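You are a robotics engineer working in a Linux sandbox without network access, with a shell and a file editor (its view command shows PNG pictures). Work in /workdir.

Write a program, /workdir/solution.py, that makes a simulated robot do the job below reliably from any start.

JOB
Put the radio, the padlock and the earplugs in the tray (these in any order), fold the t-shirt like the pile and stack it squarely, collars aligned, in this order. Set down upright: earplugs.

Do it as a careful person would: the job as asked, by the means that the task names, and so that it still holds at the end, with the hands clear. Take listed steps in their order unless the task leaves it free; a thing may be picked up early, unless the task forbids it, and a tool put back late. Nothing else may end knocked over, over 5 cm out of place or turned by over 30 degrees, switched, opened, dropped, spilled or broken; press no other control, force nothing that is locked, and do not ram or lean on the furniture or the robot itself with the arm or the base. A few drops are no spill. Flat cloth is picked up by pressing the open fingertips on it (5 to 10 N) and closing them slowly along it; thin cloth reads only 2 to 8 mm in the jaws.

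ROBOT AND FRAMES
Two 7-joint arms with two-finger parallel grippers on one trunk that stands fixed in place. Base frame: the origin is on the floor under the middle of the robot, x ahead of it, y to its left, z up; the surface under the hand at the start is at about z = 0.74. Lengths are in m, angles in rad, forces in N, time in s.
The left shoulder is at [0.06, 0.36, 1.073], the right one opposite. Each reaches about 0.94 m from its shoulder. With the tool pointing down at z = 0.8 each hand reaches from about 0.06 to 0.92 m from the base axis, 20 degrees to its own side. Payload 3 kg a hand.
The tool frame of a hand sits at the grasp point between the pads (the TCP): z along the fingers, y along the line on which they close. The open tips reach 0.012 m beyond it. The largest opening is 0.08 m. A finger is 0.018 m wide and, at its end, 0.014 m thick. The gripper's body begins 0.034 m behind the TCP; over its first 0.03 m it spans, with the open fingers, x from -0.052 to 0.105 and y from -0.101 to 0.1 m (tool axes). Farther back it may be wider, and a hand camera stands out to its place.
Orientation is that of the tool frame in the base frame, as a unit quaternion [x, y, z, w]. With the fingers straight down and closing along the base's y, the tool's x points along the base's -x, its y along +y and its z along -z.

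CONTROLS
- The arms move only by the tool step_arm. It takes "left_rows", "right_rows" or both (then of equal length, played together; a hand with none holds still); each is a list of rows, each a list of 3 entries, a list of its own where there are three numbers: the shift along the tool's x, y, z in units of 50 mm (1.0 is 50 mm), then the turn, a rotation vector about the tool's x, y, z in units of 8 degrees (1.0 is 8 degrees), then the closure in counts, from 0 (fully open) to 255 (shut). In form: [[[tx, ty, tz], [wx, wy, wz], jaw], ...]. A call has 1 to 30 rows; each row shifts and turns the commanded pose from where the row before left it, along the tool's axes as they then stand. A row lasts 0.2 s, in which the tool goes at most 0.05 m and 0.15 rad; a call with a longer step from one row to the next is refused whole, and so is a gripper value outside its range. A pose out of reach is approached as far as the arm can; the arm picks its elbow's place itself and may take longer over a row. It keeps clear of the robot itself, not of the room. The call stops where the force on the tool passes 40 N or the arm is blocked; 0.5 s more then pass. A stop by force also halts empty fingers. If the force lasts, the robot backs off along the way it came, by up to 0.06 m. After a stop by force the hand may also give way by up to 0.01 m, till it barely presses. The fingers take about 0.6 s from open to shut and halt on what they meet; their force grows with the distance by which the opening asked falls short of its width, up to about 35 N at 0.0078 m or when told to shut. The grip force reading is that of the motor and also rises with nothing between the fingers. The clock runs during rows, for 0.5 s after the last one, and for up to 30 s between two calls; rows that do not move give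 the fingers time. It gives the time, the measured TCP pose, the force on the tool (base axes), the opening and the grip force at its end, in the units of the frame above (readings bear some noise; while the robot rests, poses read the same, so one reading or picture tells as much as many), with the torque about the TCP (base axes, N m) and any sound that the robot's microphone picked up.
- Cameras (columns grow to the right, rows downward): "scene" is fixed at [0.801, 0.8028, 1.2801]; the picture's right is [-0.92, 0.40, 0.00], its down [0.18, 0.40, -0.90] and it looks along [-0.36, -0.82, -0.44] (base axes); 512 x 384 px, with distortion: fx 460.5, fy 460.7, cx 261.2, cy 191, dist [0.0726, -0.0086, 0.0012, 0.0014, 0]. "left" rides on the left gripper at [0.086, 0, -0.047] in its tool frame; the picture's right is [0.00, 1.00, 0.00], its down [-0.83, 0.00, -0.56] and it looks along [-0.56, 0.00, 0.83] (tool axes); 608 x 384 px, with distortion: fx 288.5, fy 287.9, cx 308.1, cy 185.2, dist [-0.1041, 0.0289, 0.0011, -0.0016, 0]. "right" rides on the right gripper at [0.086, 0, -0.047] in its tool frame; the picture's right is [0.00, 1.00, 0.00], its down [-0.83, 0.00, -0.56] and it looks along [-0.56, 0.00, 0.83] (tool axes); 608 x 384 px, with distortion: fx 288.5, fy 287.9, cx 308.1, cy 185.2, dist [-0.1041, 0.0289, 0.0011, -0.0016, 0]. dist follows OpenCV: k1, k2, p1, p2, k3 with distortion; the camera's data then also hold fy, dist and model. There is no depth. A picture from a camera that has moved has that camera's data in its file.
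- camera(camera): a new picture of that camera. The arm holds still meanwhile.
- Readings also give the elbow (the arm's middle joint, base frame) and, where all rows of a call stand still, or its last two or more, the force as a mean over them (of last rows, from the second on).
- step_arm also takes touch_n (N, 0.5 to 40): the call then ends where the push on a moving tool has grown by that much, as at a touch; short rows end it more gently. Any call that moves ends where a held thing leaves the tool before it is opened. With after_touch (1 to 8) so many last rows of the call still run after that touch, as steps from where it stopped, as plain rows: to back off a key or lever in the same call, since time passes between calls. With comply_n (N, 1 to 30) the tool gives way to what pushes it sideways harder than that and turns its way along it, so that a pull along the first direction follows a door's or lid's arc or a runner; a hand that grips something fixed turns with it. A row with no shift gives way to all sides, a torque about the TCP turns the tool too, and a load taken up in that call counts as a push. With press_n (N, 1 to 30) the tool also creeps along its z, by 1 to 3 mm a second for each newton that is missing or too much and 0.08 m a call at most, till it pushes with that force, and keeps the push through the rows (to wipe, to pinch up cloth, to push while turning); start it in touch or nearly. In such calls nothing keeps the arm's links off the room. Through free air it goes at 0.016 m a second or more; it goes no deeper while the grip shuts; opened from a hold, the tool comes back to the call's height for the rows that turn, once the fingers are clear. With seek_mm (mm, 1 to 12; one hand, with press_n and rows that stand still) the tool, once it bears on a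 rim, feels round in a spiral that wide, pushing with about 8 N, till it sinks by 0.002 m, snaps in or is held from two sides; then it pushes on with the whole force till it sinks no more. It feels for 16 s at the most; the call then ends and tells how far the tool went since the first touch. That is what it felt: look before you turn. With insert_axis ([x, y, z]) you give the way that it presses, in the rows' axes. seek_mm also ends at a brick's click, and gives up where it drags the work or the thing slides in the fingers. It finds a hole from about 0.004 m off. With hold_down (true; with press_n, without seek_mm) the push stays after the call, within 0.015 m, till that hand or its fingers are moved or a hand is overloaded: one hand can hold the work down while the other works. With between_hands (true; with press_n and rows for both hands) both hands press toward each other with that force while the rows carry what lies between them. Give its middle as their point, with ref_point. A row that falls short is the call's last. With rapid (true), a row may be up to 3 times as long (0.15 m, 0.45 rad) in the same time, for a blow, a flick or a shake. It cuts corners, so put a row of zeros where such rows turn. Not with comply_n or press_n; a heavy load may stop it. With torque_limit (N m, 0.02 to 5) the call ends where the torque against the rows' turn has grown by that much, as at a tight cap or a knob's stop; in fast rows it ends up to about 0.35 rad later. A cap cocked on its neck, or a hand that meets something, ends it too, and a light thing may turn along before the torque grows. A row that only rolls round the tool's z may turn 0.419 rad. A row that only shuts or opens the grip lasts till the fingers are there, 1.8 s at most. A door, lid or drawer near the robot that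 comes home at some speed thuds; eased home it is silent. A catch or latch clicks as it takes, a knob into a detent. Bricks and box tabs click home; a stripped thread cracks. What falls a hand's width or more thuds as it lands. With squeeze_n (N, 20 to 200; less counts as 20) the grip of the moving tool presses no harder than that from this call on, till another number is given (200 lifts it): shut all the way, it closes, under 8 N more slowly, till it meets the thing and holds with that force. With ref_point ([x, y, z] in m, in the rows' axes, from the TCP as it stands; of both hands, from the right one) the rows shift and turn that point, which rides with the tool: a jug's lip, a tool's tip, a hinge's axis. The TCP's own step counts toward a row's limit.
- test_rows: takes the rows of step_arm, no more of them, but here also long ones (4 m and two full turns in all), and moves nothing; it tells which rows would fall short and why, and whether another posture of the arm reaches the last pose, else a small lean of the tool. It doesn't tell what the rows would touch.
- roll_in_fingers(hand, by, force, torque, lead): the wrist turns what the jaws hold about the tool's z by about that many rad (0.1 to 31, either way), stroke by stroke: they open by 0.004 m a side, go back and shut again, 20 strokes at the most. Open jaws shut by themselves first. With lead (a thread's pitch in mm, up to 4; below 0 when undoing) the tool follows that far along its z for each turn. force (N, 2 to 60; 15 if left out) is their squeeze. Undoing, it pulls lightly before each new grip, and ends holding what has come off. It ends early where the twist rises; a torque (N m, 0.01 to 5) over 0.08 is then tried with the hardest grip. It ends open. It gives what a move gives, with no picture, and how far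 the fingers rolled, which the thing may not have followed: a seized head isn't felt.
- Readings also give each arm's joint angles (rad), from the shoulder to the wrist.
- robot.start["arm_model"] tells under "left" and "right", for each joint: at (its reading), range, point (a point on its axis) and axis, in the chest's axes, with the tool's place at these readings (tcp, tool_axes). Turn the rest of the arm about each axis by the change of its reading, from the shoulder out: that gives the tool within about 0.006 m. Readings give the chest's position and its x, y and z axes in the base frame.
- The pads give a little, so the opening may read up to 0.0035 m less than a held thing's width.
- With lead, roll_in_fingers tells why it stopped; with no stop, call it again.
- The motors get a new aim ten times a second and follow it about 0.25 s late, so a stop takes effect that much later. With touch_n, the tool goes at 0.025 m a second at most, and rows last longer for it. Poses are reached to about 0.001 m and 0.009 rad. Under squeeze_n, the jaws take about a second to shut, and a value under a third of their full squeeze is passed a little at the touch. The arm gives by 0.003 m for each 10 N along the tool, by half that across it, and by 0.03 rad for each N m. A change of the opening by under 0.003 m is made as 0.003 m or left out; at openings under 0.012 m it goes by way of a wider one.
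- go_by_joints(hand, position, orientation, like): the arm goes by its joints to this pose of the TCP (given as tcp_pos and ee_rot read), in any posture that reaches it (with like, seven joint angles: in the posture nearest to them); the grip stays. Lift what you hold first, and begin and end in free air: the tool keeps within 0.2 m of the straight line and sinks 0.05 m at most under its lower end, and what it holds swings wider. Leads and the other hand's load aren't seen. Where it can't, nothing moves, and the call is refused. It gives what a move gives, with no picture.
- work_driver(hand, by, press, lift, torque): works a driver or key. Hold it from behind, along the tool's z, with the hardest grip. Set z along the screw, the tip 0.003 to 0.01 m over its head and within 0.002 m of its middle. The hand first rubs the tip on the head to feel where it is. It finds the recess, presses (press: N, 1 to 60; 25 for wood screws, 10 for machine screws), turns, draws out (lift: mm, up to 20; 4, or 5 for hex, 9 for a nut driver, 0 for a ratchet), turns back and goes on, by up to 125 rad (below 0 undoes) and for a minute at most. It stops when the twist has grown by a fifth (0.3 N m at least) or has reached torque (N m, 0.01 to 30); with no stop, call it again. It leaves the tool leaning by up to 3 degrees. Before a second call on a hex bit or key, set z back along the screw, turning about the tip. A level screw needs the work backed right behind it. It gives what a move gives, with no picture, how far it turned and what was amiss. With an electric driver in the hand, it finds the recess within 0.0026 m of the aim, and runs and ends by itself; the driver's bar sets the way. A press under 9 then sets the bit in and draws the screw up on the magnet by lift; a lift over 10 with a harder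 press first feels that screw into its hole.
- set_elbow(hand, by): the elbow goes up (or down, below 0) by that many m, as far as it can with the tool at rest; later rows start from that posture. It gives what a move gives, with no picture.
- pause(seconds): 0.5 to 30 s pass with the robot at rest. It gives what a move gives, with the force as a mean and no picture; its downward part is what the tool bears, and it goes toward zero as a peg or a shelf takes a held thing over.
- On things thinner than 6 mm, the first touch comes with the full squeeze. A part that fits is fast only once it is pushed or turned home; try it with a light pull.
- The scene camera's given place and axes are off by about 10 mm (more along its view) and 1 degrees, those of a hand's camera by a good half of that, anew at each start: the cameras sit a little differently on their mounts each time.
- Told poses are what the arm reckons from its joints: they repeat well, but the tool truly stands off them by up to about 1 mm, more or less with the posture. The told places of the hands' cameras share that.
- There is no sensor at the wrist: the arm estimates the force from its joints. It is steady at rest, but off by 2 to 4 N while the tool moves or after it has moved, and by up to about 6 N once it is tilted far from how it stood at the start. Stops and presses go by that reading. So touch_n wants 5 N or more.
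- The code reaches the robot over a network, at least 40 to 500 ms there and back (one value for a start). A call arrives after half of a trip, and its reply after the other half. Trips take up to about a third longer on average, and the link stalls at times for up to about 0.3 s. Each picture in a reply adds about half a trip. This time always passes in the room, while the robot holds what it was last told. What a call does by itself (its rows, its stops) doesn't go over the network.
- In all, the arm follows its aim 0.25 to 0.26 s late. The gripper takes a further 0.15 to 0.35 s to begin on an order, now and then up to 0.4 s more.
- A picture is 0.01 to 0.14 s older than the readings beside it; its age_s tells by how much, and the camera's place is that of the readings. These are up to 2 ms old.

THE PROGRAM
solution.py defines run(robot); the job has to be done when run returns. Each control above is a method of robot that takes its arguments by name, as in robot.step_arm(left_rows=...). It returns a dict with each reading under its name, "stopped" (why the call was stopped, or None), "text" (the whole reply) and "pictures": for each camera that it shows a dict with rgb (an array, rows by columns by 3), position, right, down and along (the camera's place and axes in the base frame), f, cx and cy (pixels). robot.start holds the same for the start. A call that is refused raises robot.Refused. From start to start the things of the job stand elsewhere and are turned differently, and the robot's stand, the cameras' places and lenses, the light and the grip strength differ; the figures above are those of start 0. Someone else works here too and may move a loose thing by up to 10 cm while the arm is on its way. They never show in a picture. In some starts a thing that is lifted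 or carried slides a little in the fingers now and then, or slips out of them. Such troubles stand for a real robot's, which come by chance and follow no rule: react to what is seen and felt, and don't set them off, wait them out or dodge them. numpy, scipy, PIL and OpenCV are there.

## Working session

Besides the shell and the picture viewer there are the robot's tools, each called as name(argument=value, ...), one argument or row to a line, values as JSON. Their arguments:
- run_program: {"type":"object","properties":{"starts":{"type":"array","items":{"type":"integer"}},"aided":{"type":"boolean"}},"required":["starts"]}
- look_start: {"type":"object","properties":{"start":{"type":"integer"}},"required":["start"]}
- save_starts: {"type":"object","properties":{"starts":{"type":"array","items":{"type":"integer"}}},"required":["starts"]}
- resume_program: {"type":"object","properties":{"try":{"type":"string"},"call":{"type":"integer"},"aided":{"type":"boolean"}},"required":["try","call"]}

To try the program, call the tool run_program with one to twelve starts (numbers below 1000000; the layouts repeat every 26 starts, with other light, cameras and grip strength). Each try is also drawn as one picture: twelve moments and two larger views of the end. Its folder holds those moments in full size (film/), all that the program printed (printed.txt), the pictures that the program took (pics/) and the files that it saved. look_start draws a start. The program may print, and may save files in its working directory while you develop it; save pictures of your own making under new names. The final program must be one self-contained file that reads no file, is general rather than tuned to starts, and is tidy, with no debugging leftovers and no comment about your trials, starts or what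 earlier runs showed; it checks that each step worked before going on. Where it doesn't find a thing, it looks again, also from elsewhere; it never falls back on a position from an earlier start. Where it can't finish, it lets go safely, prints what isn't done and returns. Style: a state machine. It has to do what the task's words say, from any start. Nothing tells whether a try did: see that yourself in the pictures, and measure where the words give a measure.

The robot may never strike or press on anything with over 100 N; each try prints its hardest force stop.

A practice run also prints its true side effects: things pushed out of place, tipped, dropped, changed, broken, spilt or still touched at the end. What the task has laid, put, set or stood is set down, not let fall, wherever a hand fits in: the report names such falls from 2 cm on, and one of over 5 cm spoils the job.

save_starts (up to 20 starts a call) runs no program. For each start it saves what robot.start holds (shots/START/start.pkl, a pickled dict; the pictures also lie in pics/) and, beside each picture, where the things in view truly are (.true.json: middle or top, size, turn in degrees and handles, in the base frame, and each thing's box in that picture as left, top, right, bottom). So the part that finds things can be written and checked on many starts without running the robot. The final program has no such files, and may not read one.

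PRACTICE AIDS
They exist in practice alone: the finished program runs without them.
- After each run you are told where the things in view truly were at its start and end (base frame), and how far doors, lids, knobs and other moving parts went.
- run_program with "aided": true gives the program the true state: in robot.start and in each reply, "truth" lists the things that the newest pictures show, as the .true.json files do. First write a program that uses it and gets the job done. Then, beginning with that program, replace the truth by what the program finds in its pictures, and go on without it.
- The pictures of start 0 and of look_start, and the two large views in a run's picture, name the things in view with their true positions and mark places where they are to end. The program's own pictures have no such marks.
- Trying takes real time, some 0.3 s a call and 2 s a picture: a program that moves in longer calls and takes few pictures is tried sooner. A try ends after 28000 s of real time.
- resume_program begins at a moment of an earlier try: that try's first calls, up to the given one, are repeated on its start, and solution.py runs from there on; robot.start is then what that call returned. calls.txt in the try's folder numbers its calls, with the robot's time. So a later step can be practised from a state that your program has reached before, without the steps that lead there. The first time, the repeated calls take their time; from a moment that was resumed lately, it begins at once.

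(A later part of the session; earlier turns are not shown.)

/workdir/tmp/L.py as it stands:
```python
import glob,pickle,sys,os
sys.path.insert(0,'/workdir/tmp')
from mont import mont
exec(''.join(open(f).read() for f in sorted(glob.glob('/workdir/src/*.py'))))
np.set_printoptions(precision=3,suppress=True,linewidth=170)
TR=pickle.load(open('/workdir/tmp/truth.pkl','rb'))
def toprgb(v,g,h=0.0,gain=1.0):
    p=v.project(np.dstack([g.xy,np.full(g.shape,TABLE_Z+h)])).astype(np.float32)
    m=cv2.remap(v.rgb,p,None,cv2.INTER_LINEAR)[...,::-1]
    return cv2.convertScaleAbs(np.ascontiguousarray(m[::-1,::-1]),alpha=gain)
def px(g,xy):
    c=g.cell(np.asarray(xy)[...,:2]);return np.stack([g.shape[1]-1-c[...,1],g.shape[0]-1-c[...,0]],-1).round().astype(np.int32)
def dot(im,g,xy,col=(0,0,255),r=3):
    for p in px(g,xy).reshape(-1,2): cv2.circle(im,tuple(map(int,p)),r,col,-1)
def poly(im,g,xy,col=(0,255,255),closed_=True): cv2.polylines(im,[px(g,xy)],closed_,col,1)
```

```bash
cd /workdir; ls; ls src dev tmp | head -150; wc -l src/*; cat tmp/S.py; cat dev/dbg.py; cat tmp/p1.py
```

```text
__pycache__
build.sh
dev
pics
runs
shots
solution.py
src
src_015
src_036
start0
tmp
dev:
aid.py
base.py
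cam.py
dbg.py
e1.py
e2.py
e3.py
t.py
watch.py
x1.py
x2.py
x3.py
x4.py
x5.py
x6.py
x7.py
x8.py
x9.py

src:
a_head.py
b_view.py
c_arm.py
d_scene.py
e_items.py
f_shirt.py
g_cloth.py
j_job.py
k_shirt.py
z_run.py

tmp:
L.py
M.py
S.py
V.py
W.py
X.py
Y.py
a.png
args
b.png
cal.pkl
cal.py
col.py
ed.py
fake.py
ik.py
k1.py
lg.sh
mont.py
p1.py
q1.py
r9.py
sh.py
sh.sh
t.py
top.py
truth.pkl
v1.py
v2.py
v3.py
v4.py
v5.py
v6.py
v7.py
ww.sh
xx.sh
z1.py
  130 src/a_head.py
  235 src/b_view.py
  263 src/c_arm.py
  251 src/d_scene.py
  120 src/e_items.py
  114 src/f_shirt.py
  112 src/g_cloth.py
  274 src/j_job.py
  371 src/k_shirt.py
    4 src/z_run.py
 1874 total
from L import *
import zlib
def shots(run):
    out=[]
    with open(f'/workdir/runs/{run}/shots.pkl','rb') as f:
        while True:
            try: out.append(pickle.load(f))
            except EOFError: break
    return out
def rgb(s): return cv2.imdecode(s['png'],cv2.IMREAD_COLOR)
def view(s):
    v=View(dict(s['pic'],rgb=rgb(s)),s['hand'],s['gap'])
    v.mount(s['mount']); v.clear=np.unpackbits(s['clear'])[:v.clear.size].reshape(v.clear.shape)>0
    return v
def unplain(o):
    if isinstance(o, Counter): return o
    if isinstance(o, dict):
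        if "__kind__" in o: return [k for k in ITEMS if k.name == o["__kind__"]][0]
        d = {k: unplain(v) for k, v in o.items() if k != "__class__"}
        if "__class__" in o:
            x = object.__new__(globals()[o["__class__"]]); x.__dict__.update(d); return x
        return d
    if isinstance(o, (list, tuple)): return type(o)(unplain(v) for v in o)
    return o
def job(run,n=None):
    fs=sorted(glob.glob(f'/workdir/runs/{run}/state_*.pkl'),key=lambda f:int(f.split('_')[-1][:-4]))
    f=fs[-1] if n is None else [x for x in fs if int(x.split('_')[-1][:-4])<=n][-1]
    return unplain(pickle.loads(zlib.decompress(open(f,'rb').read()))[1])
if __name__=='__main__':
    # S.py out cols scale run:idx,idx ...
    ims=[];labs=[]
    for a in sys.argv[4:]:
        r,i=a.split(':');S=shots(r)
        if i[0].isalpha(): i=','.join(str(k) for k,x in enumerate(S) if x['state'] in i.split(',') or x['state']+'/'+x['hand'][0] in i.split(',')) or '9999'
        idx=range(*[int(x) if x else len(S) for x in i.split('..')]) if '..' in i else map(int,i.split(','))
        for k in idx:
            if k<len(S): ims.append(rgb(S[k])[...,::-1].copy());labs.append(f"{r[4:]} {k} #{S[k]['n']} {S[k]['state']} {S[k]['hand'][0]}")
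    mont(ims,sys.argv[1],int(sys.argv[2]),float(sys.argv[3]),labs)
def marked(x,scale=1.0,gain=1.6):
    im=cv2.convertScaleAbs(rgb(x)[...,::-1].copy(),alpha=gain);im=cv2.resize(im,None,fx=scale,fy=scale,interpolation=cv2.INTER_CUBIC)
    if x['hand']!='scene':
        t=x['truth']['blue t-shirt'];v=view(x)
        for p,n in zip(v.project(np.array(t['own_corners']+[t['neck']]))*scale,('H1','H2','B','A','N')):
            cv2.circle(im,tuple(map(int,p)),3,(0,0,255),-1);cv2.putText(im,n,(int(p[0])+4,int(p[1])),0,0.5,(0,255,255),1)
    return im


# ======================================================= development only
import pickle, os, traceback
LOG = open("log.txt", "w")
T0 = time.time()
SHOTS = []
np.set_printoptions(precision=3, suppress=True, linewidth=200)
def log(*a):
    print(*a, file=LOG, flush=True)
class Spy:
    def __init__(s, r, n=0):
        s.r = r; s.start = r.start; s.Refused = r.Refused; s.n = n; s.truth = {}; s.state = ""
    def __getattr__(s, name):
        f = getattr(s.r, name)
        def call(**k):
            s.n += 1
            res = f(**k)
            for t in res.get("truth") or []: s.truth[t["name"] + (" low" if t["name"].startswith("folded") and t["centre"][2] < 0.76 else "")] = t
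            if name != "camera":
                rows = [v for kk, v in k.items() if kk.endswith("_rows")]
                opts = {kk: v for kk, v in k.items() if not kk.endswith("_rows") and kk not in ("position", "like", "orientation")}
                log(f"  #{s.n} [{res['clock']:.1f}|{time.time()-T0:.0f}] {name[:4]} n={len(rows[0]) if rows else ''} {opts or ''}", *[
                    f"{h[0]}:{np.round(res[h+'_tcp_pos'],3)} g{res[h+'_finger_gap']*1000:.1f} F{np.round(res[h+'_contact_force'],0)}" for h in HANDS if h + "_rows" in k or not rows],
                    (res["stopped"] or "")[:70])
            return res
        return call
_view = Body.view
def view_(s, picture, hand):
    v = _view(s, picture, hand)
    ok, png = cv2.imencode(".png", v.rgb)
    pic = {k: x for k, x in picture.items() if k != "rgb"}
    SHOTS.append(dict(state=s.robot.state, n=s.robot.n, hand=hand, pic=pic, png=png, gap=s.gap(hand), clear=np.packbits(v.clear), mount=s.mounts[hand], truth=dict(s.robot.truth)))
    with open("shots.pkl", "ab") as f: pickle.dump(SHOTS[-1], f)
    log(f"  #{s.robot.n} look {hand} shot {len(SHOTS)-1}")
    return v
Body.view = view_
def plain(o):
    if isinstance(o, Counter): return o
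    if isinstance(o, dict): return {k: plain(v) for k, v in o.items() if k not in ("robot", "pictures")}
    if isinstance(o, (list, tuple)): return type(o)(plain(v) for v in o)
    if type(o).__name__ == "Kind": return {"__kind__": o.name}
    if type(o).__name__ == "View": return None
    if hasattr(o, "__dict__") and type(o).__name__ in globals(): return {"__class__": type(o).__name__, **plain(o.__dict__)}
    return o
def unplain(o):
    if isinstance(o, Counter): return o
    if isinstance(o, dict):
        if "__kind__" in o: return [k for k in ITEMS if k.name == o["__kind__"]][0]
        d = {k: unplain(v) for k, v in o.items() if k != "__class__"}
        if "__class__" in o:
            x = object.__new__(globals()[o["__class__"]]); x.__dict__.update(d); return x
        return d
    if isinstance(o, (list, tuple)): return type(o)(unplain(v) for v in o)
    return o
_step = Job.step
def step_(s, state):
    spy = s.body.robot
    spy.state = state
    log(f"STATE {state} after #{spy.n} cpu {time.process_time():.1f}")
    import zlib
    with open(f"state_{spy.n}.pkl", "wb") as f: f.write(zlib.compress(pickle.dumps((state, plain(s))), 1))
    if state in STOP_AT: return "finish"
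    return _step(s, state)
Job.step = step_
_rec = Job.recover
def rec_(s, state, trouble):
    log("TROUBLE", state, trouble, "line", traceback.extract_tb(trouble.__traceback__)[1].lineno)
    return _rec(s, state, trouble)
Job.recover = rec_
STOP_AT = ()
RESUME = None
def run(robot):
    if RESUME and "arm_model" not in robot.start or RESUME and robot.start["clock"] > 0:
        import zlib
        path, n, first = RESUME[:3]
        state, data = pickle.loads(zlib.decompress(open(f"/workdir/runs/{path}/state_{n}.pkl", "rb").read()))
        job = unplain(data); job.cloth = ClothMoves(job.body); job.body.robot = Spy(robot, RESUME[3] if len(RESUME) > 3 else n)
        if len(RESUME) > 3:
            job.body.reply = robot.start; job.body.jaws = {h: 255 if job.body.gap(h) < 0.01 else job.body.counts(job.body.gap(h)) for h in HANDS}
        job.run(first or state)
    else:
        Job(Spy(robot)).run()
from S import *
P={0:(0.78,0.33,18),1:(0.65,0.30,-8),2:(0.69,0.45,-16),3:(0.62,0.42,12),4:(0.75,0.44,26),5:(0.69,0.53,16),6:(0.78,0.41,25),7:(0.66,0.43,15),8:(0.75,0.40,0),9:(0.68,0.22,-2),10:(0.62,0.47,-13),11:(0.76,0.39,7),12:(0.60,0.47,2),13:(0.58,0.47,7),15:(0.77,0.47,6),17:(0.54,0.47,2),18:(0.82,0.32,-22),19:(0.85,0.52,14),20:(0.64,0.31,-4),24:(0.70,0.41,-10),25:(0.54,0.31,13)}
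edges={0:.44,4:.44,8:.44,15:.44,18:.49,19:.49,3:.34,16:.34,22:.34,25:.29,12:.24,17:.24}
np.set_printoptions(precision=3,suppress=True)
j=job('031_start1',168); j.cloth=ClothMoves(j.body)
class FV:
    def top(s,g):
        o=type('x',(),{})(); o.seen=np.zeros(g.shape,bool); o.table=o.seen; return o
for s,(x,y,a) in P.items():
    j.table.edge=edges.get(s,.39); j.tray=Solid((j.table.edge+0.3,-0.4-{0:.0,1:.05,18:.05,20:.05,25:.05,9:.2}.get(s,0)),0,(0.105,0.095),0.04)
    j.pile=Solid((x,y),math.radians(a),(0.114,0.103),0.042); t=time.time()
    for pulls in range(5):
        b=j.berth(FV())
        if b: break
        j.pile=j.pile.shifted(-0.06*unit(j.pile.centre-(0.06,0.36)))
    if not b: print(s,'none'); continue
    st=j.station(b,0.02) or j.station(b,0); sh=b.centre-j.pile.centre; back=np.array((x,y))-b.centre
    print(s,'pulls',pulls,'berth',b.centre,'len',round(np.linalg.norm(sh),2),'dir',round(math.degrees(angle_of(sh))%360),'station',st.centre,'push',j.cloth.pusher(j.pile,unit(sh))[3:5] if sh.any() else None,'back',j.cloth.pusher(b,unit(back),True)[3:5] if back.any() else None,round(time.time()-t,1))
```

```bash
cd /workdir; cat src/a_head.py src/b_view.py src/c_arm.py
```

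```text
"""Put the radio, padlock and earplugs in the tray, then fold the t-shirt and stack it on the pile."""
import itertools
import math
import time
from collections import Counter

import cv2
import numpy as np
from scipy import ndimage
from scipy.optimize import least_squares, minimize
from scipy.spatial.transform import Rotation

HANDS = ("left", "right")
OTHER = {"left": "right", "right": "left"}
SIDE = {"left": 1.0, "right": -1.0}
TABLE_Z = 0.74
UP = np.array([0.0, 0.0, 1.0])
FINGERS_DOWN = np.diag([-1.0, 1.0, -1.0])
QUARTER = math.pi / 2


class Trouble(Exception):
    """A step could not be carried out."""


# ---------------------------------------------------------------- geometry

def turn(vector):
    """Rotation matrix of a rotation vector."""
    x, y, z = vector
    angle = math.sqrt(x * x + y * y + z * z)
    if angle < 1e-15:
        return np.eye(3)
    k = np.array([[0.0, -z, y], [z, 0.0, -x], [-y, x, 0.0]]) / angle
    return np.eye(3) + math.sin(angle) * k + (1 - math.cos(angle)) * (k @ k)


def turn_vector(matrix):
    return Rotation.from_matrix(matrix).as_rotvec()


def wrap(angle, period=2 * math.pi):
    return (angle + period / 2) % period - period / 2


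def heading(angle):
    return np.array([math.cos(angle), math.sin(angle)])


def angle_of(v):
    return math.atan2(v[1], v[0])


def unit(v):
    return np.asarray(v, float) / max(np.linalg.norm(v), 1e-9)


def left_of(v):
    return np.array([-v[1], v[0]])


def at(xy, height):
    """The point over xy at a height above the table."""
    return np.array([xy[0], xy[1], TABLE_Z + height])


def pose(xy, height, yaw=0.0, pitch=0.0, roll=0.0):
    """Fingers down, the camera looking along yaw; pitch swings the fingers the way it looks, roll to its left."""
    return np.array([xy[0], xy[1], TABLE_Z + height, yaw, pitch, roll])


def aimed(xy, height, yaw, pitch):
    """The pose from which the hand's camera has a place on the table in the middle of its picture."""
    ahead = -0.086 * math.cos(pitch) - 0.047 * math.sin(pitch)
    ahead += (height + 0.047 * math.cos(pitch) - 0.086 * math.sin(pitch)) * math.tan(pitch + 0.54)
    return pose(xy - ahead * heading(yaw), height, yaw, pitch)


def raised(p, height):
    """The same pose at another height above the table."""
    return np.r_[p[:2], TABLE_Z + height, p[3:]]


def tool_axes(p):
    return turn((0, 0, p[3])) @ turn((p[5], -p[4], 0)) @ FINGERS_DOWN


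def rectangle(centre, angle, half):
    along = heading(angle)
    return np.array([centre + i * half[0] * along + j * half[1] * left_of(along)
                     for i, j in ((1, 1), (-1, 1), (-1, -1), (1, -1))])


def disk(radius):
    r = max(1, int(round(radius)))
    return cv2.getStructuringElement(cv2.MORPH_ELLIPSE, (2 * r + 1, 2 * r + 1))


def opened(mask, radius):
    return cv2.morphologyEx(mask.astype(np.uint8), cv2.MORPH_OPEN, disk(radius)) > 0


def closed(mask, radius):
    return cv2.morphologyEx(mask.astype(np.uint8), cv2.MORPH_CLOSE, disk(radius)) > 0


def grown(mask, radius):
    return cv2.distanceTransform((~mask).astype(np.uint8), cv2.DIST_L2, 5) <= radius + 0.01


def shrunk(mask, radius):
    return ~grown(~mask, radius)


def filled(mask):
    outlines, _ = cv2.findContours(mask.astype(np.uint8), cv2.RETR_EXTERNAL, cv2.CHAIN_APPROX_SIMPLE)
    return cv2.drawContours(np.zeros(mask.shape, np.uint8), outlines, -1, 1, cv2.FILLED) > 0


def hull(mask):
    outline = cv2.convexHull(cv2.findNonZero(mask.astype(np.uint8)))
    return cv2.fillConvexPoly(np.zeros(mask.shape, np.uint8), outline, 1) > 0


def blobs(mask, least=1):
    """The connected parts of a mask with at least so many pixels, largest first."""
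    count, labels, stats, _ = cv2.connectedComponentsWithStats(mask.astype(np.uint8))
    order = sorted(range(1, count), key=lambda i: -stats[i, cv2.CC_STAT_AREA])
    return [labels == i for i in order if stats[i, cv2.CC_STAT_AREA] >= least]


# ---------------------------------------------------------------- pictures

class Grid:
    """A top view of a patch of table: rows run along x, columns along y."""

    def __init__(self, low, high, step):
        self.low, self.step = np.array(low, float), step
        xs, ys = (np.arange(low[i], high[i], step) for i in (0, 1))
        self.xy = np.stack(np.meshgrid(xs, ys, indexing="ij"), -1)
        self.shape = self.xy.shape[:2]

    @classmethod
    def around(cls, centre, half, step):
        return cls(np.asarray(centre) - half, np.asarray(centre) + half, step)

    def cell(self, xy):
        return (np.asarray(xy) - self.low) / self.step

    def read(self, field, xy, outside=0.0):
        cells = np.moveaxis(self.cell(xy).reshape(-1, 2), -1, 0)
        values = ndimage.map_coordinates(field.astype(np.float32, copy=False), cells, order=1, cval=outside)
        return values.reshape(np.shape(xy)[:-1])

    def area(self, mask):
        return float(mask.sum()) * self.step ** 2

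    def fill(self, polygon):
        mask = np.zeros(self.shape, np.uint8)
        cv2.fillPoly(mask, [np.round(self.cell(polygon)[:, ::-1] * 16).astype(np.int32)], 1, shift=4)
        return mask > 0

    def outline(self, mask):
        """The outer contour of a blob, anticlockwise, as table coordinates."""
        found, _ = cv2.findContours(mask.astype(np.uint8), cv2.RETR_EXTERNAL, cv2.CHAIN_APPROX_NONE)
        points = self.low + max(found, key=len)[:, 0, ::-1] * self.step
        return points if cv2.contourArea(points.astype(np.float32), True) > 0 else points[::-1]

    def depth(self, mask):
        """Signed distance to the mask's border, positive inside."""
        inside = cv2.distanceTransform(mask.astype(np.uint8), cv2.DIST_L2, 5)
        outside = cv2.distanceTransform((~mask).astype(np.uint8), cv2.DIST_L2, 5)
        return np.clip(np.where(mask, inside - 0.5, 0.5 - outside) * self.step, -2, 2).astype(np.float32)


class View:
    """A hand camera's picture with its lens model and its colours relative to the table's green."""

    def __init__(self, picture, hand, gap=0.08, green=None):
        self.hand = hand
        self.rgb = np.ascontiguousarray(picture["rgb"])
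        u, _, vt = np.linalg.svd(np.array([picture[k] for k in ("right", "down", "along")], float).T)
        self.told = np.array(picture["position"], float), u @ vt
        self.mount(np.zeros(6))
        self.lens = np.array([[picture["f"], 0, picture["cx"]],
                              [0, picture.get("fy", picture["f"]), picture["cy"]], [0, 0, 1.0]])
        self.dist = np.array(picture.get("dist", np.zeros(5)), float)
        self.clear = ~self.fingers(gap)
        self.colour = self.log_colour(self.rgb)
        self.green = self.table_colour(green)

    def mount(self, error):
        """Apply the shift and turn by which the camera sits off its told place."""
        self.position = self.told[0] + self.told[1] @ error[:3]
        self.axes = self.told[1] @ turn(error[3:])

    def fingers(self, gap):
        mask = np.zeros(self.rgb.shape[:2], np.uint8)
        mount = np.array([[0, -0.827, -0.562], [1, 0, 0], [0, -0.562, 0.827]])
        for side in (-1, 1):
            corners = [(x, side * (gap / 2 + y), z) for x in (-0.017, 0.017)
                       for y, z in ((-0.007, 0.018), (0.022, 0.018), (-0.007, -0.015), (0.02, -0.04), (0.047, -0.04))]
            rays = (np.array(corners) - (0.086, 0, -0.047)) @ mount
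            cv2.fillConvexPoly(mask, cv2.convexHull(self.pixels(rays).astype(np.int32)), 1)
        return mask > 0

    @staticmethod
    def log_colour(rgb):
        """Red over green, blue over green and brightness, all as logarithms."""
        log = np.log(cv2.GaussianBlur(rgb.astype(np.float32), (0, 0), 0.8) + 4)
        return np.stack([log[..., 0] - log[..., 1], log[..., 2] - log[..., 1], log.mean(-1)], -1)

    def hide(self, points):
        """Mark what lies behind the body that these points span as not seen."""
        pixels = self.project(points)
        pixels = pixels[pixels[:, 0] != -1000].astype(np.int32)
        if len(pixels) > 2:
            self.clear &= cv2.fillConvexPoly(np.zeros(self.clear.shape, np.uint8), cv2.convexHull(pixels), 1) == 0

    def hide_ball(self, centre, radius):
        sight = unit(centre - self.position)
        side = unit(np.cross(sight, self.axes[:, 1]))
        self.hide([centre + radius * turn(a * sight) @ side for a in np.arange(12) * math.pi / 6])

    def table_colour(self, fallback):
        red, blue = self.colour[..., 0], self.colour[..., 1]
        guess = self.clear & (red < -0.06) & (red > -0.4) & (blue < -0.06) & (blue > -0.45)
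        if guess.sum() < 4000:
            return np.array([-0.16, -0.18, 4.5]) if fallback is None else fallback
        return np.median(self.colour[guess], 0)

    def pixels(self, rays):
        depth = np.maximum(rays[..., 2], 1e-3)
        x, y = rays[..., 0] / depth, rays[..., 1] / depth
        r2 = np.minimum(x * x + y * y, 3.0)
        k1, k2, p1, p2, k3 = self.dist
        gain = 1 + r2 * (k1 + r2 * (k2 + r2 * k3))
        u = x * gain + 2 * p1 * x * y + p2 * (r2 + 2 * x * x)
        v = y * gain + p1 * (r2 + 2 * y * y) + 2 * p2 * x * y
        return np.stack([u * self.lens[0, 0] + self.lens[0, 2], v * self.lens[1, 1] + self.lens[1, 2]], -1)

    def project(self, points):
        rays = (np.asarray(points, float) - self.position) @ self.axes
        pixels = self.pixels(rays)
        pixels[rays[..., 2] < 0.4 * np.linalg.norm(rays, axis=-1)] = -1000
        return pixels

    def top(self, grid, height=0.0, within=True):
        """The picture as seen from above, as if everything lay at one height."""
        return Top(self, grid, height, within)


class Top:
    """A view laid onto a grid, with masks of the colours that matter."""

    def __init__(self, view, grid, height, within):
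        self.view, self.grid, self.height = view, grid, height
        points = np.dstack([grid.xy, np.full(grid.shape, TABLE_Z + height)])
        pixels = view.project(points).astype(np.float32)
        self.seen = (cv2.remap(view.clear.astype(np.float32), pixels, None, cv2.INTER_LINEAR) > 0.99) & within
        colour = cv2.remap(view.colour, pixels, None, cv2.INTER_LINEAR) - view.green.astype(np.float32)
        self.redness, self.blueness, self.light = np.moveaxis(colour, -1, 0)

    @property
    def table(self):
        return self.seen & (np.abs(self.redness) < 0.085) & (np.abs(self.blueness) < 0.11)

    @property
    def blue(self):
        return self.seen & (self.blueness - self.redness > 0.27) & (self.blueness > 0.25)

    @property
    def orange(self):
        return self.seen & (self.redness > 0.55) & (self.blueness < -0.2)

    @property
    def red(self):
        return self.seen & (self.redness > 0.48) & (self.blueness > -0.05)

    @property
    def yellow(self):
        return self.seen & (self.redness > 0.17) & (self.redness < 0.55) & (self.blueness < -0.3)

    @property
    def grey(self):
        return (self.seen & (self.blueness > 0.1) & (self.redness > 0.04) & (self.redness < 0.4)
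                & (self.blueness - self.redness < 0.22))


def radio_mask(top):
    """Dull grey blobs, made whole across the display, which is as green as the table."""
    step = top.grid.step
    plain = top.seen & ~top.table & ~grown(top.blue | top.yellow | top.seen & (top.redness > 0.45), 2)
    mask = np.zeros_like(plain)
    for part in blobs(closed(opened(closed(plain, 0.002 / step), 0.006 / step), 0.019 / step), 0.001 / step ** 2):
        if np.median(top.light[part]) < 0.15 and top.grey[part].mean() > 0.4:
            mask |= hull(part) if top.grid.area(part) < 0.009 else part
    return mask


def padlock_mask(top):
    """Red with what it encloses; in the tray, whose glow reddens other things, only strong red counts."""
    red = top.red & ((top.redness > 0.75) | ~grown(opened(top.orange, 2), 0.02 / top.grid.step))
    return filled(closed(red, 0.013 / top.grid.step))


def earplugs_mask(top):
    return filled(closed(top.yellow, 0.004 / top.grid.step))


def tray_mask(top):
    return filled(closed(top.orange, 0.004 / top.grid.step))


def table_pattern(top):
    """The faint mottling of the bare table, and where it can be seen."""
    bare = shrunk(closed(top.table, 1), 5)
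    weight = bare.astype(np.float32)

    def mean(sigma):
        return cv2.GaussianBlur(top.light * weight, (0, 0), sigma) / (cv2.GaussianBlur(weight, (0, 0), sigma) + 1e-4)

    fine = mean(1.0) - 2 * mean(5.0) + mean(7.0)
    return np.clip(fine, -0.015, 0.015) * weight, bare


def calibrate(views, grid):
    """Find how each hand's camera sits off its told place, by matching the table's mottling between views."""
    patterns = [table_pattern(v.top(grid)) for v in views]
    size, slack, matches = 32, 9, []
    for (i, (first, first_ok)), (j, (second, second_ok)) in itertools.combinations(enumerate(patterns), 2):
        both = first_ok & second_ok
        for r in range(slack, grid.shape[0] - size - slack, size // 2):
            for c in range(slack, grid.shape[1] - size - slack, size // 2):
                if both[r:r + size, c:c + size].mean() < 0.7:
                    continue
                score = cv2.matchTemplate(second[r - slack:r + size + slack, c - slack:c + size + slack],
                                          first[r:r + size, c:c + size], cv2.TM_CCOEFF_NORMED)
                a, b = np.unravel_index(score.argmax(), score.shape)
                if score[a, b] < 0.4 or not (0 < a < 2 * slack and 0 < b < 2 * slack):
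                    continue
                peak = [(lo - hi) / (2 * (lo + hi - 2 * score[a, b]) - 1e-9)
                        for lo, hi in ((score[a - 1, b], score[a + 1, b]), (score[a, b - 1], score[a, b + 1]))]
                here = grid.xy[r, c] + (size - 1) / 2 * grid.step
                matches.append((i, j, *here, *(here + (np.array([a, b]) - slack + peak) * grid.step), score[a, b]))
    if len(matches) < 12:
        return {h: np.zeros(6) for h in HANDS}
    matches = np.array(matches)
    pairs = matches[:, :2].astype(int)
    spots = np.dstack([matches[:, 2:6].reshape(-1, 2, 2), np.full(pairs.shape, TABLE_Z)])
    origins, frames = np.array([v.position for v in views]), np.array([v.axes for v in views])
    rays = np.einsum("nka,nkab->nkb", spots - origins[pairs], frames[pairs])
    spread = np.tile([0.004] * 3 + [0.008] * 3, 2)

    def misfit(x):
        error = dict(zip(HANDS, (x * spread).reshape(2, 6)))
        origin = np.array([v.told[0] + v.told[1] @ error[v.hand][:3] for v in views])[pairs]
        way = np.einsum("nkab,nkb->nka", np.array([v.told[1] @ turn(error[v.hand][3:]) for v in views])[pairs], rays)
        hits = origin[..., :2] + way[..., :2] * ((TABLE_Z - origin[..., 2]) / way[..., 2])[..., None]
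        gap = (hits[:, 0] - hits[:, 1]) / 0.0015
        return np.r_[(gap * matches[:, 6:] / (1 + (gap ** 2).sum(1, keepdims=True)) ** 0.3).ravel(), 0.7 * x]

    x = least_squares(misfit, np.zeros(12), loss="soft_l1").x
    return dict(zip(HANDS, (x * spread).reshape(2, 6)))



# ---------------------------------------------------------------- arms

class Arm:
    """One arm's kinematics, to foresee whether it reaches a pose and where its links will pass."""

    SPAN = 0.692
    HAND_BALLS = np.array([(x, y, -0.05, 0.017) for x in (-0.017, 0.017) for y in (-0.086, 0.086)]
                          + [(0, y, -0.08, 0.032) for y in (-0.07, 0.07)]
                          + [(0.088, 0, -0.055, 0.022), (-0.032, 0, -0.058, 0.024), (0.05, 0, -0.125, 0.04),
                             (0, 0, -0.14, 0.055), (0, 0, -0.207, 0.062), (0, 0, -0.255, 0.05)])

    def __init__(self, model, chest, chest_axes):
        chest, chest_axes = np.array(chest), np.array(chest_axes)
        self.zero, self.limits = np.array(model["at"]), np.array(model["range"])
        self.points = chest + np.array(model["point"]) @ chest_axes
        self.axes = np.array([unit(a) for a in np.array(model["axis"]) @ chest_axes])
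        self.tcp = chest + np.array(model["tcp"]) @ chest_axes
        self.tool = (np.array(model["tool_axes"]) @ chest_axes).T
        self.shoulder = self.points[1]
        self.cross = np.array([np.cross(np.eye(3), a) for a in self.axes])

    def forward(self, joints):
        """The TCP, the tool's axes, and a point on and the direction of each joint's axis."""
        angles = (joints - self.zero)[:, None, None]
        turns = np.eye(3) + np.sin(angles) * self.cross + (1 - np.cos(angles)) * (self.cross @ self.cross)
        rotation, shift = np.eye(3), np.zeros(3)
        points, axes = np.empty((7, 3)), np.empty((7, 3))
        for i in range(7):
            points[i], axes[i] = rotation @ self.points[i] + shift, rotation @ self.axes[i]
            rotation = rotation @ turns[i]
            shift = points[i] - rotation @ self.points[i]
        return rotation @ self.tcp + shift, rotation @ self.tool, points, axes

    def advance(self, joints, goal, free=np.ones(7), rounds=5):
        """The joints after the least motion of the free ones to a pose, and the arm's balls there; or None."""
        axes_wanted = tool_axes(goal)
        for _ in range(rounds):
            tcp, tool, points, axes = self.forward(joints)
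            spin = axes_wanted @ tool.T
            error = np.r_[goal[:3] - tcp, 0.5 * (spin - spin.T)[[2, 0, 1], [1, 2, 0]]]
            if np.abs(error).max() < 0.002:
                inside = (joints > self.limits[:, 0] - 0.005) & (joints < self.limits[:, 1] + 0.005)
                return (joints, self.balls(tcp, tool, points, axes)) if inside.all() else None
            jacobian = np.r_[np.cross(axes, tcp - points).T, axes.T] * free
            step = jacobian.T @ np.linalg.solve(jacobian @ jacobian.T + 1e-4 * np.eye(6), error)
            joints = joints + step * min(1.0, 0.5 / np.abs(step).max())
        return None

    def posture(self, goal, twist=0.0):
        """Joints for a pose with the elbow up, twisted to the left by so much; or None."""
        bearing = angle_of(goal[:2] - self.shoulder[:2])
        seed = np.array([bearing + twist, 0.3, -twist, 1.9, 0.0, 0.9, goal[3] - bearing])
        seed[[0, 2, 6]] *= np.sign(self.axes[[0, 2, 6], 2])
        reached = self.advance(seed, goal, np.array([1, 1, 0, 1, 1, 1, 1]), 20)
        return reached and reached[0]

    def balls(self, tcp, tool, points, axes):
        """Balls (x, y, z, radius) that wrap the hand, the forearm and the elbow."""
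        elbow, wrist = points[3], points[5]
        links = [(*elbow - 0.04 * axes[3], 0.07), (*elbow + 0.04 * axes[3], 0.07), (*(2 * elbow + wrist) / 3, 0.075),
                 (*wrist, 0.065), (*wrist - 0.075 * axes[5], 0.056), (*(elbow + 2 * wrist) / 3 - 0.07 * axes[5], 0.05)]
        return np.r_[np.c_[tcp + self.HAND_BALLS[:, :3] @ tool.T, self.HAND_BALLS[:, 3]], links]

    def wrist(self, places, p):
        """Where the wrist's centre and its bulge would be with the TCP at these places, turned like pose p."""
        along = tool_axes(p)[:, 2]
        flange = places - 0.207 * along
        back = self.shoulder - flange
        back -= (back @ along)[..., None] * along
        back /= np.linalg.norm(back, axis=-1, keepdims=True)
        return flange + 0.088 * back, flange + 0.088 * back + 0.075 * back @ np.cross(np.eye(3), along)

    def span(self, p):
        """How far the wrist's centre is from the shoulder in a pose."""
        return np.linalg.norm(self.wrist(p[:3], p)[0] - self.shoulder)

    def fits(self, places, p, walls):
        """A quick guess at whether the arm has reach and room with its TCP at these places."""
        centre, bulge = self.wrist(places, p)
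        roomy = [bulge[..., :2] @ normal - offset > 0.065 for normal, offset in walls]
        return np.all(roomy + [np.linalg.norm(centre - self.shoulder, axis=-1) < self.SPAN], 0)

    def leaned(self, p):
        """The pose with the fingers swung outward by as little as brings it within reach."""
        if self.span(p) <= self.SPAN:
            return p
        outward = np.r_[0, 0, 0, 0, heading(angle_of(p[:2] - self.shoulder[:2]) - p[3])]
        low, high = 0.0, 1.25
        for _ in range(9):
            middle = (low + high) / 2
            low, high = (low, middle) if self.span(p + middle * outward) <= self.SPAN else (middle, high)
        return p + high * outward

    def lean(self, p):
        """By how much the fingers have to swing outward to reach a pose."""
        return np.linalg.norm(self.leaned(p) - p)

    def yaws(self, xy, yaw, period=2 * math.pi):
        """All yaws equal to this one up to the period that the last joint can take over xy."""
        bearing = angle_of(np.asarray(xy) - self.shoulder[:2])
        low, high = np.sort(self.limits[6] * self.axes[6, 2] / abs(self.axes[6, 2])) + bearing
        first = low + 0.1 + (yaw - low - 0.1) % period
        return list(np.arange(first, high - 0.1, period))


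class Body:
    """Both arms: their readings, their moves and their cameras."""

    def __init__(self, robot):
        self.robot, self.reply = robot, robot.start
        start = robot.start
        self.arms = {h: Arm(start["arm_model"][h], start["chest position"], start["chest axes"]) for h in HANDS}
        self.jaws = {h: self.counts(self.gap(h)) for h in HANDS}
        self.mounts = {h: np.zeros(6) for h in HANDS}
        self.greens = dict.fromkeys(HANDS)
        self.walls = []

    @staticmethod
    def counts(opening):
        return int(np.clip(round(255 * (1 - opening / 0.08)), 0, 255))

    def gap(self, hand):
        return self.reply[hand + "_finger_gap"]

    def joints(self, hand):
        return np.array(self.reply[hand + "_joint angles"], float)

    def axes(self, hand):
        return Rotation.from_quat(self.reply[hand + "_ee_rot"]).as_matrix()

    def pose(self, hand):
        axes = self.axes(hand)
        lean = unit(axes[:2, 2]) * math.acos(np.clip(-axes[2, 2], -1, 1))
        yaw = angle_of((turn((lean[1], -lean[0], 0)).T @ axes @ FINGERS_DOWN)[:, 0])
        arm = self.arms[hand]
        rough = (angle_of(self.reply[hand + "_tcp_pos"][:2] - arm.shoulder[:2])
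                 + self.joints(hand)[6] * np.sign(arm.axes[6, 2]))
        yaw = rough + wrap(yaw - rough)
        return np.r_[self.reply[hand + "_tcp_pos"], yaw, lean @ heading(yaw), lean @ left_of(heading(yaw))]

    def balls(self, hand):
        """Balls round the arm as it stands, with one for the fingers."""
        arm = self.arms[hand]
        return np.r_[arm.balls(*arm.forward(self.joints(hand))), [(*self.pose(hand)[:3], 0.02 + self.gap(hand) / 2)]]

    def view(self, picture, hand):
        view = View(picture, hand, self.gap(hand), self.greens[hand])
        view.mount(self.mounts[hand])
        for ball in self.balls(OTHER[hand]):
            view.hide_ball(ball[:3], ball[3] + 0.015)
        self.greens[hand] = view.green
        return view

    def look(self, hand):
        return self.view(self.robot.camera(camera=hand)["pictures"][hand], hand)

    def sample(self, paths, shift, spin, lean=True, starts=None):
        """Cut the hands' paths, which have equally many waypoints, into common steps no longer than given."""
        hands = list(paths)
        corners = np.array([[(starts or {}).get(h, self.pose(h)), *paths[h]] for h in hands]).swapaxes(0, 1)

        def cost(a, b):
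            gap = b - a
            return max(np.linalg.norm(gap[:, :3], axis=1).max() / shift, np.linalg.norm(gap[:, 3:], axis=1).max() / spin)

        def fitted(poses):
            return np.array([self.arms[h].leaned(p) for h, p in zip(hands, poses)]) if lean else poses

        steps, last = [], corners[0]
        for goal in corners[1:]:
            first, goal = last, fitted(goal)
            count = max(1, math.ceil(cost(first, goal) - 1e-6))
            for share in np.arange(1, count + 1) / count:
                here = fitted(first + (goal - first) * share)
                parts = max(1, math.ceil(cost(last, here) - 1e-6))
                steps += [last + (here - last) * i / parts for i in range(1, parts + 1)]
                last = here
        return {h: [s[i] for s in steps] for i, h in enumerate(hands)}

    def foresee(self, hand, path, start=None, lean=True, solids=()):
        """The least room left to walls and solids along a path, and the pose and joints at its end."""
        first, joints = start or (self.pose(hand), self.joints(hand))
        steps = self.sample({hand: path}, 0.05, 0.25, lean, {hand: first})[hand]
        rooms = []
        for step in [first] + steps:
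            reached = self.arms[hand].advance(joints, step)
            if reached is None:
                return -1.0, None
            joints, balls = reached
            rooms.append(self.room(balls, solids))
        return self.least(rooms), (steps[-1], joints)

    @staticmethod
    def least(rooms):
        """The least of these rooms, but for a first stretch on which the arm only gets out of a tight place."""
        first = next((i for i in range(1, len(rooms)) if rooms[i] < rooms[i - 1] - 0.001), len(rooms) - 1)
        return min(rooms[first:])

    def room(self, balls, solids):
        """The least room between balls and the table, the walls with what may hang on them, and solids."""
        bottoms = balls[:, 2] - balls[:, 3] - TABLE_Z
        trim = np.where(balls[:, 2] + balls[:, 3] > TABLE_Z + 0.11, 0.018, -0.008)
        return min([bottoms.min() + 0.003]
                   + [(balls[:, :2] @ normal - offset - balls[:, 3] - trim).min() for normal, offset in self.walls]
                   + [np.maximum(s.distance(balls[:, :2]) - balls[:, 3], bottoms - s.height + 0.007).min() for s in solids])

    def posture(self, hand, goal, twist, solids):
        """Joints for a pose in which the arm is clear of walls and solids; or None."""
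        arm = self.arms[hand]
        joints = arm.posture(goal, twist)
        return None if joints is None or self.room(arm.balls(*arm.forward(joints)), solids) < 0.01 else joints

    def play(self, steps, jaws, **options):
        """Send the steps as rows; tell whether the hands got to the last one."""
        count = len(next(iter(steps.values())))
        for first in range(0, count, 30):
            rows = {}
            for hand, poses in steps.items():
                place, axes = self.pose(hand)[:3], self.axes(hand)
                rows[hand + "_rows"] = []
                for p, jaw in zip(poses[first:first + 30], jaws[hand][first:]):
                    shift, spin = axes.T @ (p[:3] - place), turn_vector(axes.T @ tool_axes(p))
                    rows[hand + "_rows"].append([(shift / 0.05).tolist(), (spin / math.radians(8)).tolist(), int(jaw)])
                    place, axes, self.jaws[hand] = p[:3], tool_axes(p), int(jaw)
            self.reply = self.robot.step_arm(**rows, **options)
            ends = {h: poses[:first + 30][-1] for h, poses in steps.items()}
            if self.reply["stopped"] or any(np.linalg.norm(self.pose(h)[:3] - p[:3]) > 0.007
                                            or abs(self.pose(h)[3] - p[3]) > 0.06 for h, p in ends.items()):
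                return False
        return True

    def move(self, paths, speed=0.22, spin=0.68, opening=None, lean=True, **options):
        """Move the hands along their waypoints together; tell whether they arrived."""
        steps = self.sample(paths, 0.2 * speed, 0.2 * spin, lean)
        if speed > 0.22 or spin > 0.68:
            options["rapid"] = True
        jaws = {h: [self.jaws[h] if opening is None else self.counts(opening)] * len(steps[h]) for h in steps}
        return self.play(steps, jaws, **options)

    def travel(self, paths, **options):
        """A move through free air, which has to arrive."""
        if not self.move(paths, **options):
            raise Trouble(f"the arm did not get there ({self.reply['stopped'] or 'out of reach'})")

    def swing_room(self, hand, joints, solids=()):
        """The least room on the way to these joints when all of them turn evenly."""
        arm, first = self.arms[hand], self.joints(hand)
        way = np.linspace(first, joints, 3 + int(np.abs(joints - first).max() / 0.25))
        return self.least([self.room(arm.balls(*arm.forward(q)), solids) for q in way])

    def swing(self, hand, goal, joints):
        """Go to a pose by the joints, in the posture given."""
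        self.reply = self.robot.go_by_joints(hand=hand, position=goal[:3].tolist(), like=joints.tolist(),
                                             orientation=Rotation.from_matrix(tool_axes(goal)).as_quat().tolist())
        if self.reply["stopped"] or np.linalg.norm(self.pose(hand)[:3] - goal[:3]) > 0.01:
            raise Trouble(f"the arm did not get there ({self.reply['stopped']})")

    def grip(self, openings, rows=1, **options):
        self.jaws.update({h: self.counts(width) for h, width in openings.items()})
        still = {h + "_rows": [[[0, 0, 0], [0, 0, 0], self.jaws[h]]] * rows for h in openings}
        self.reply = self.robot.step_arm(**still, **options)
```

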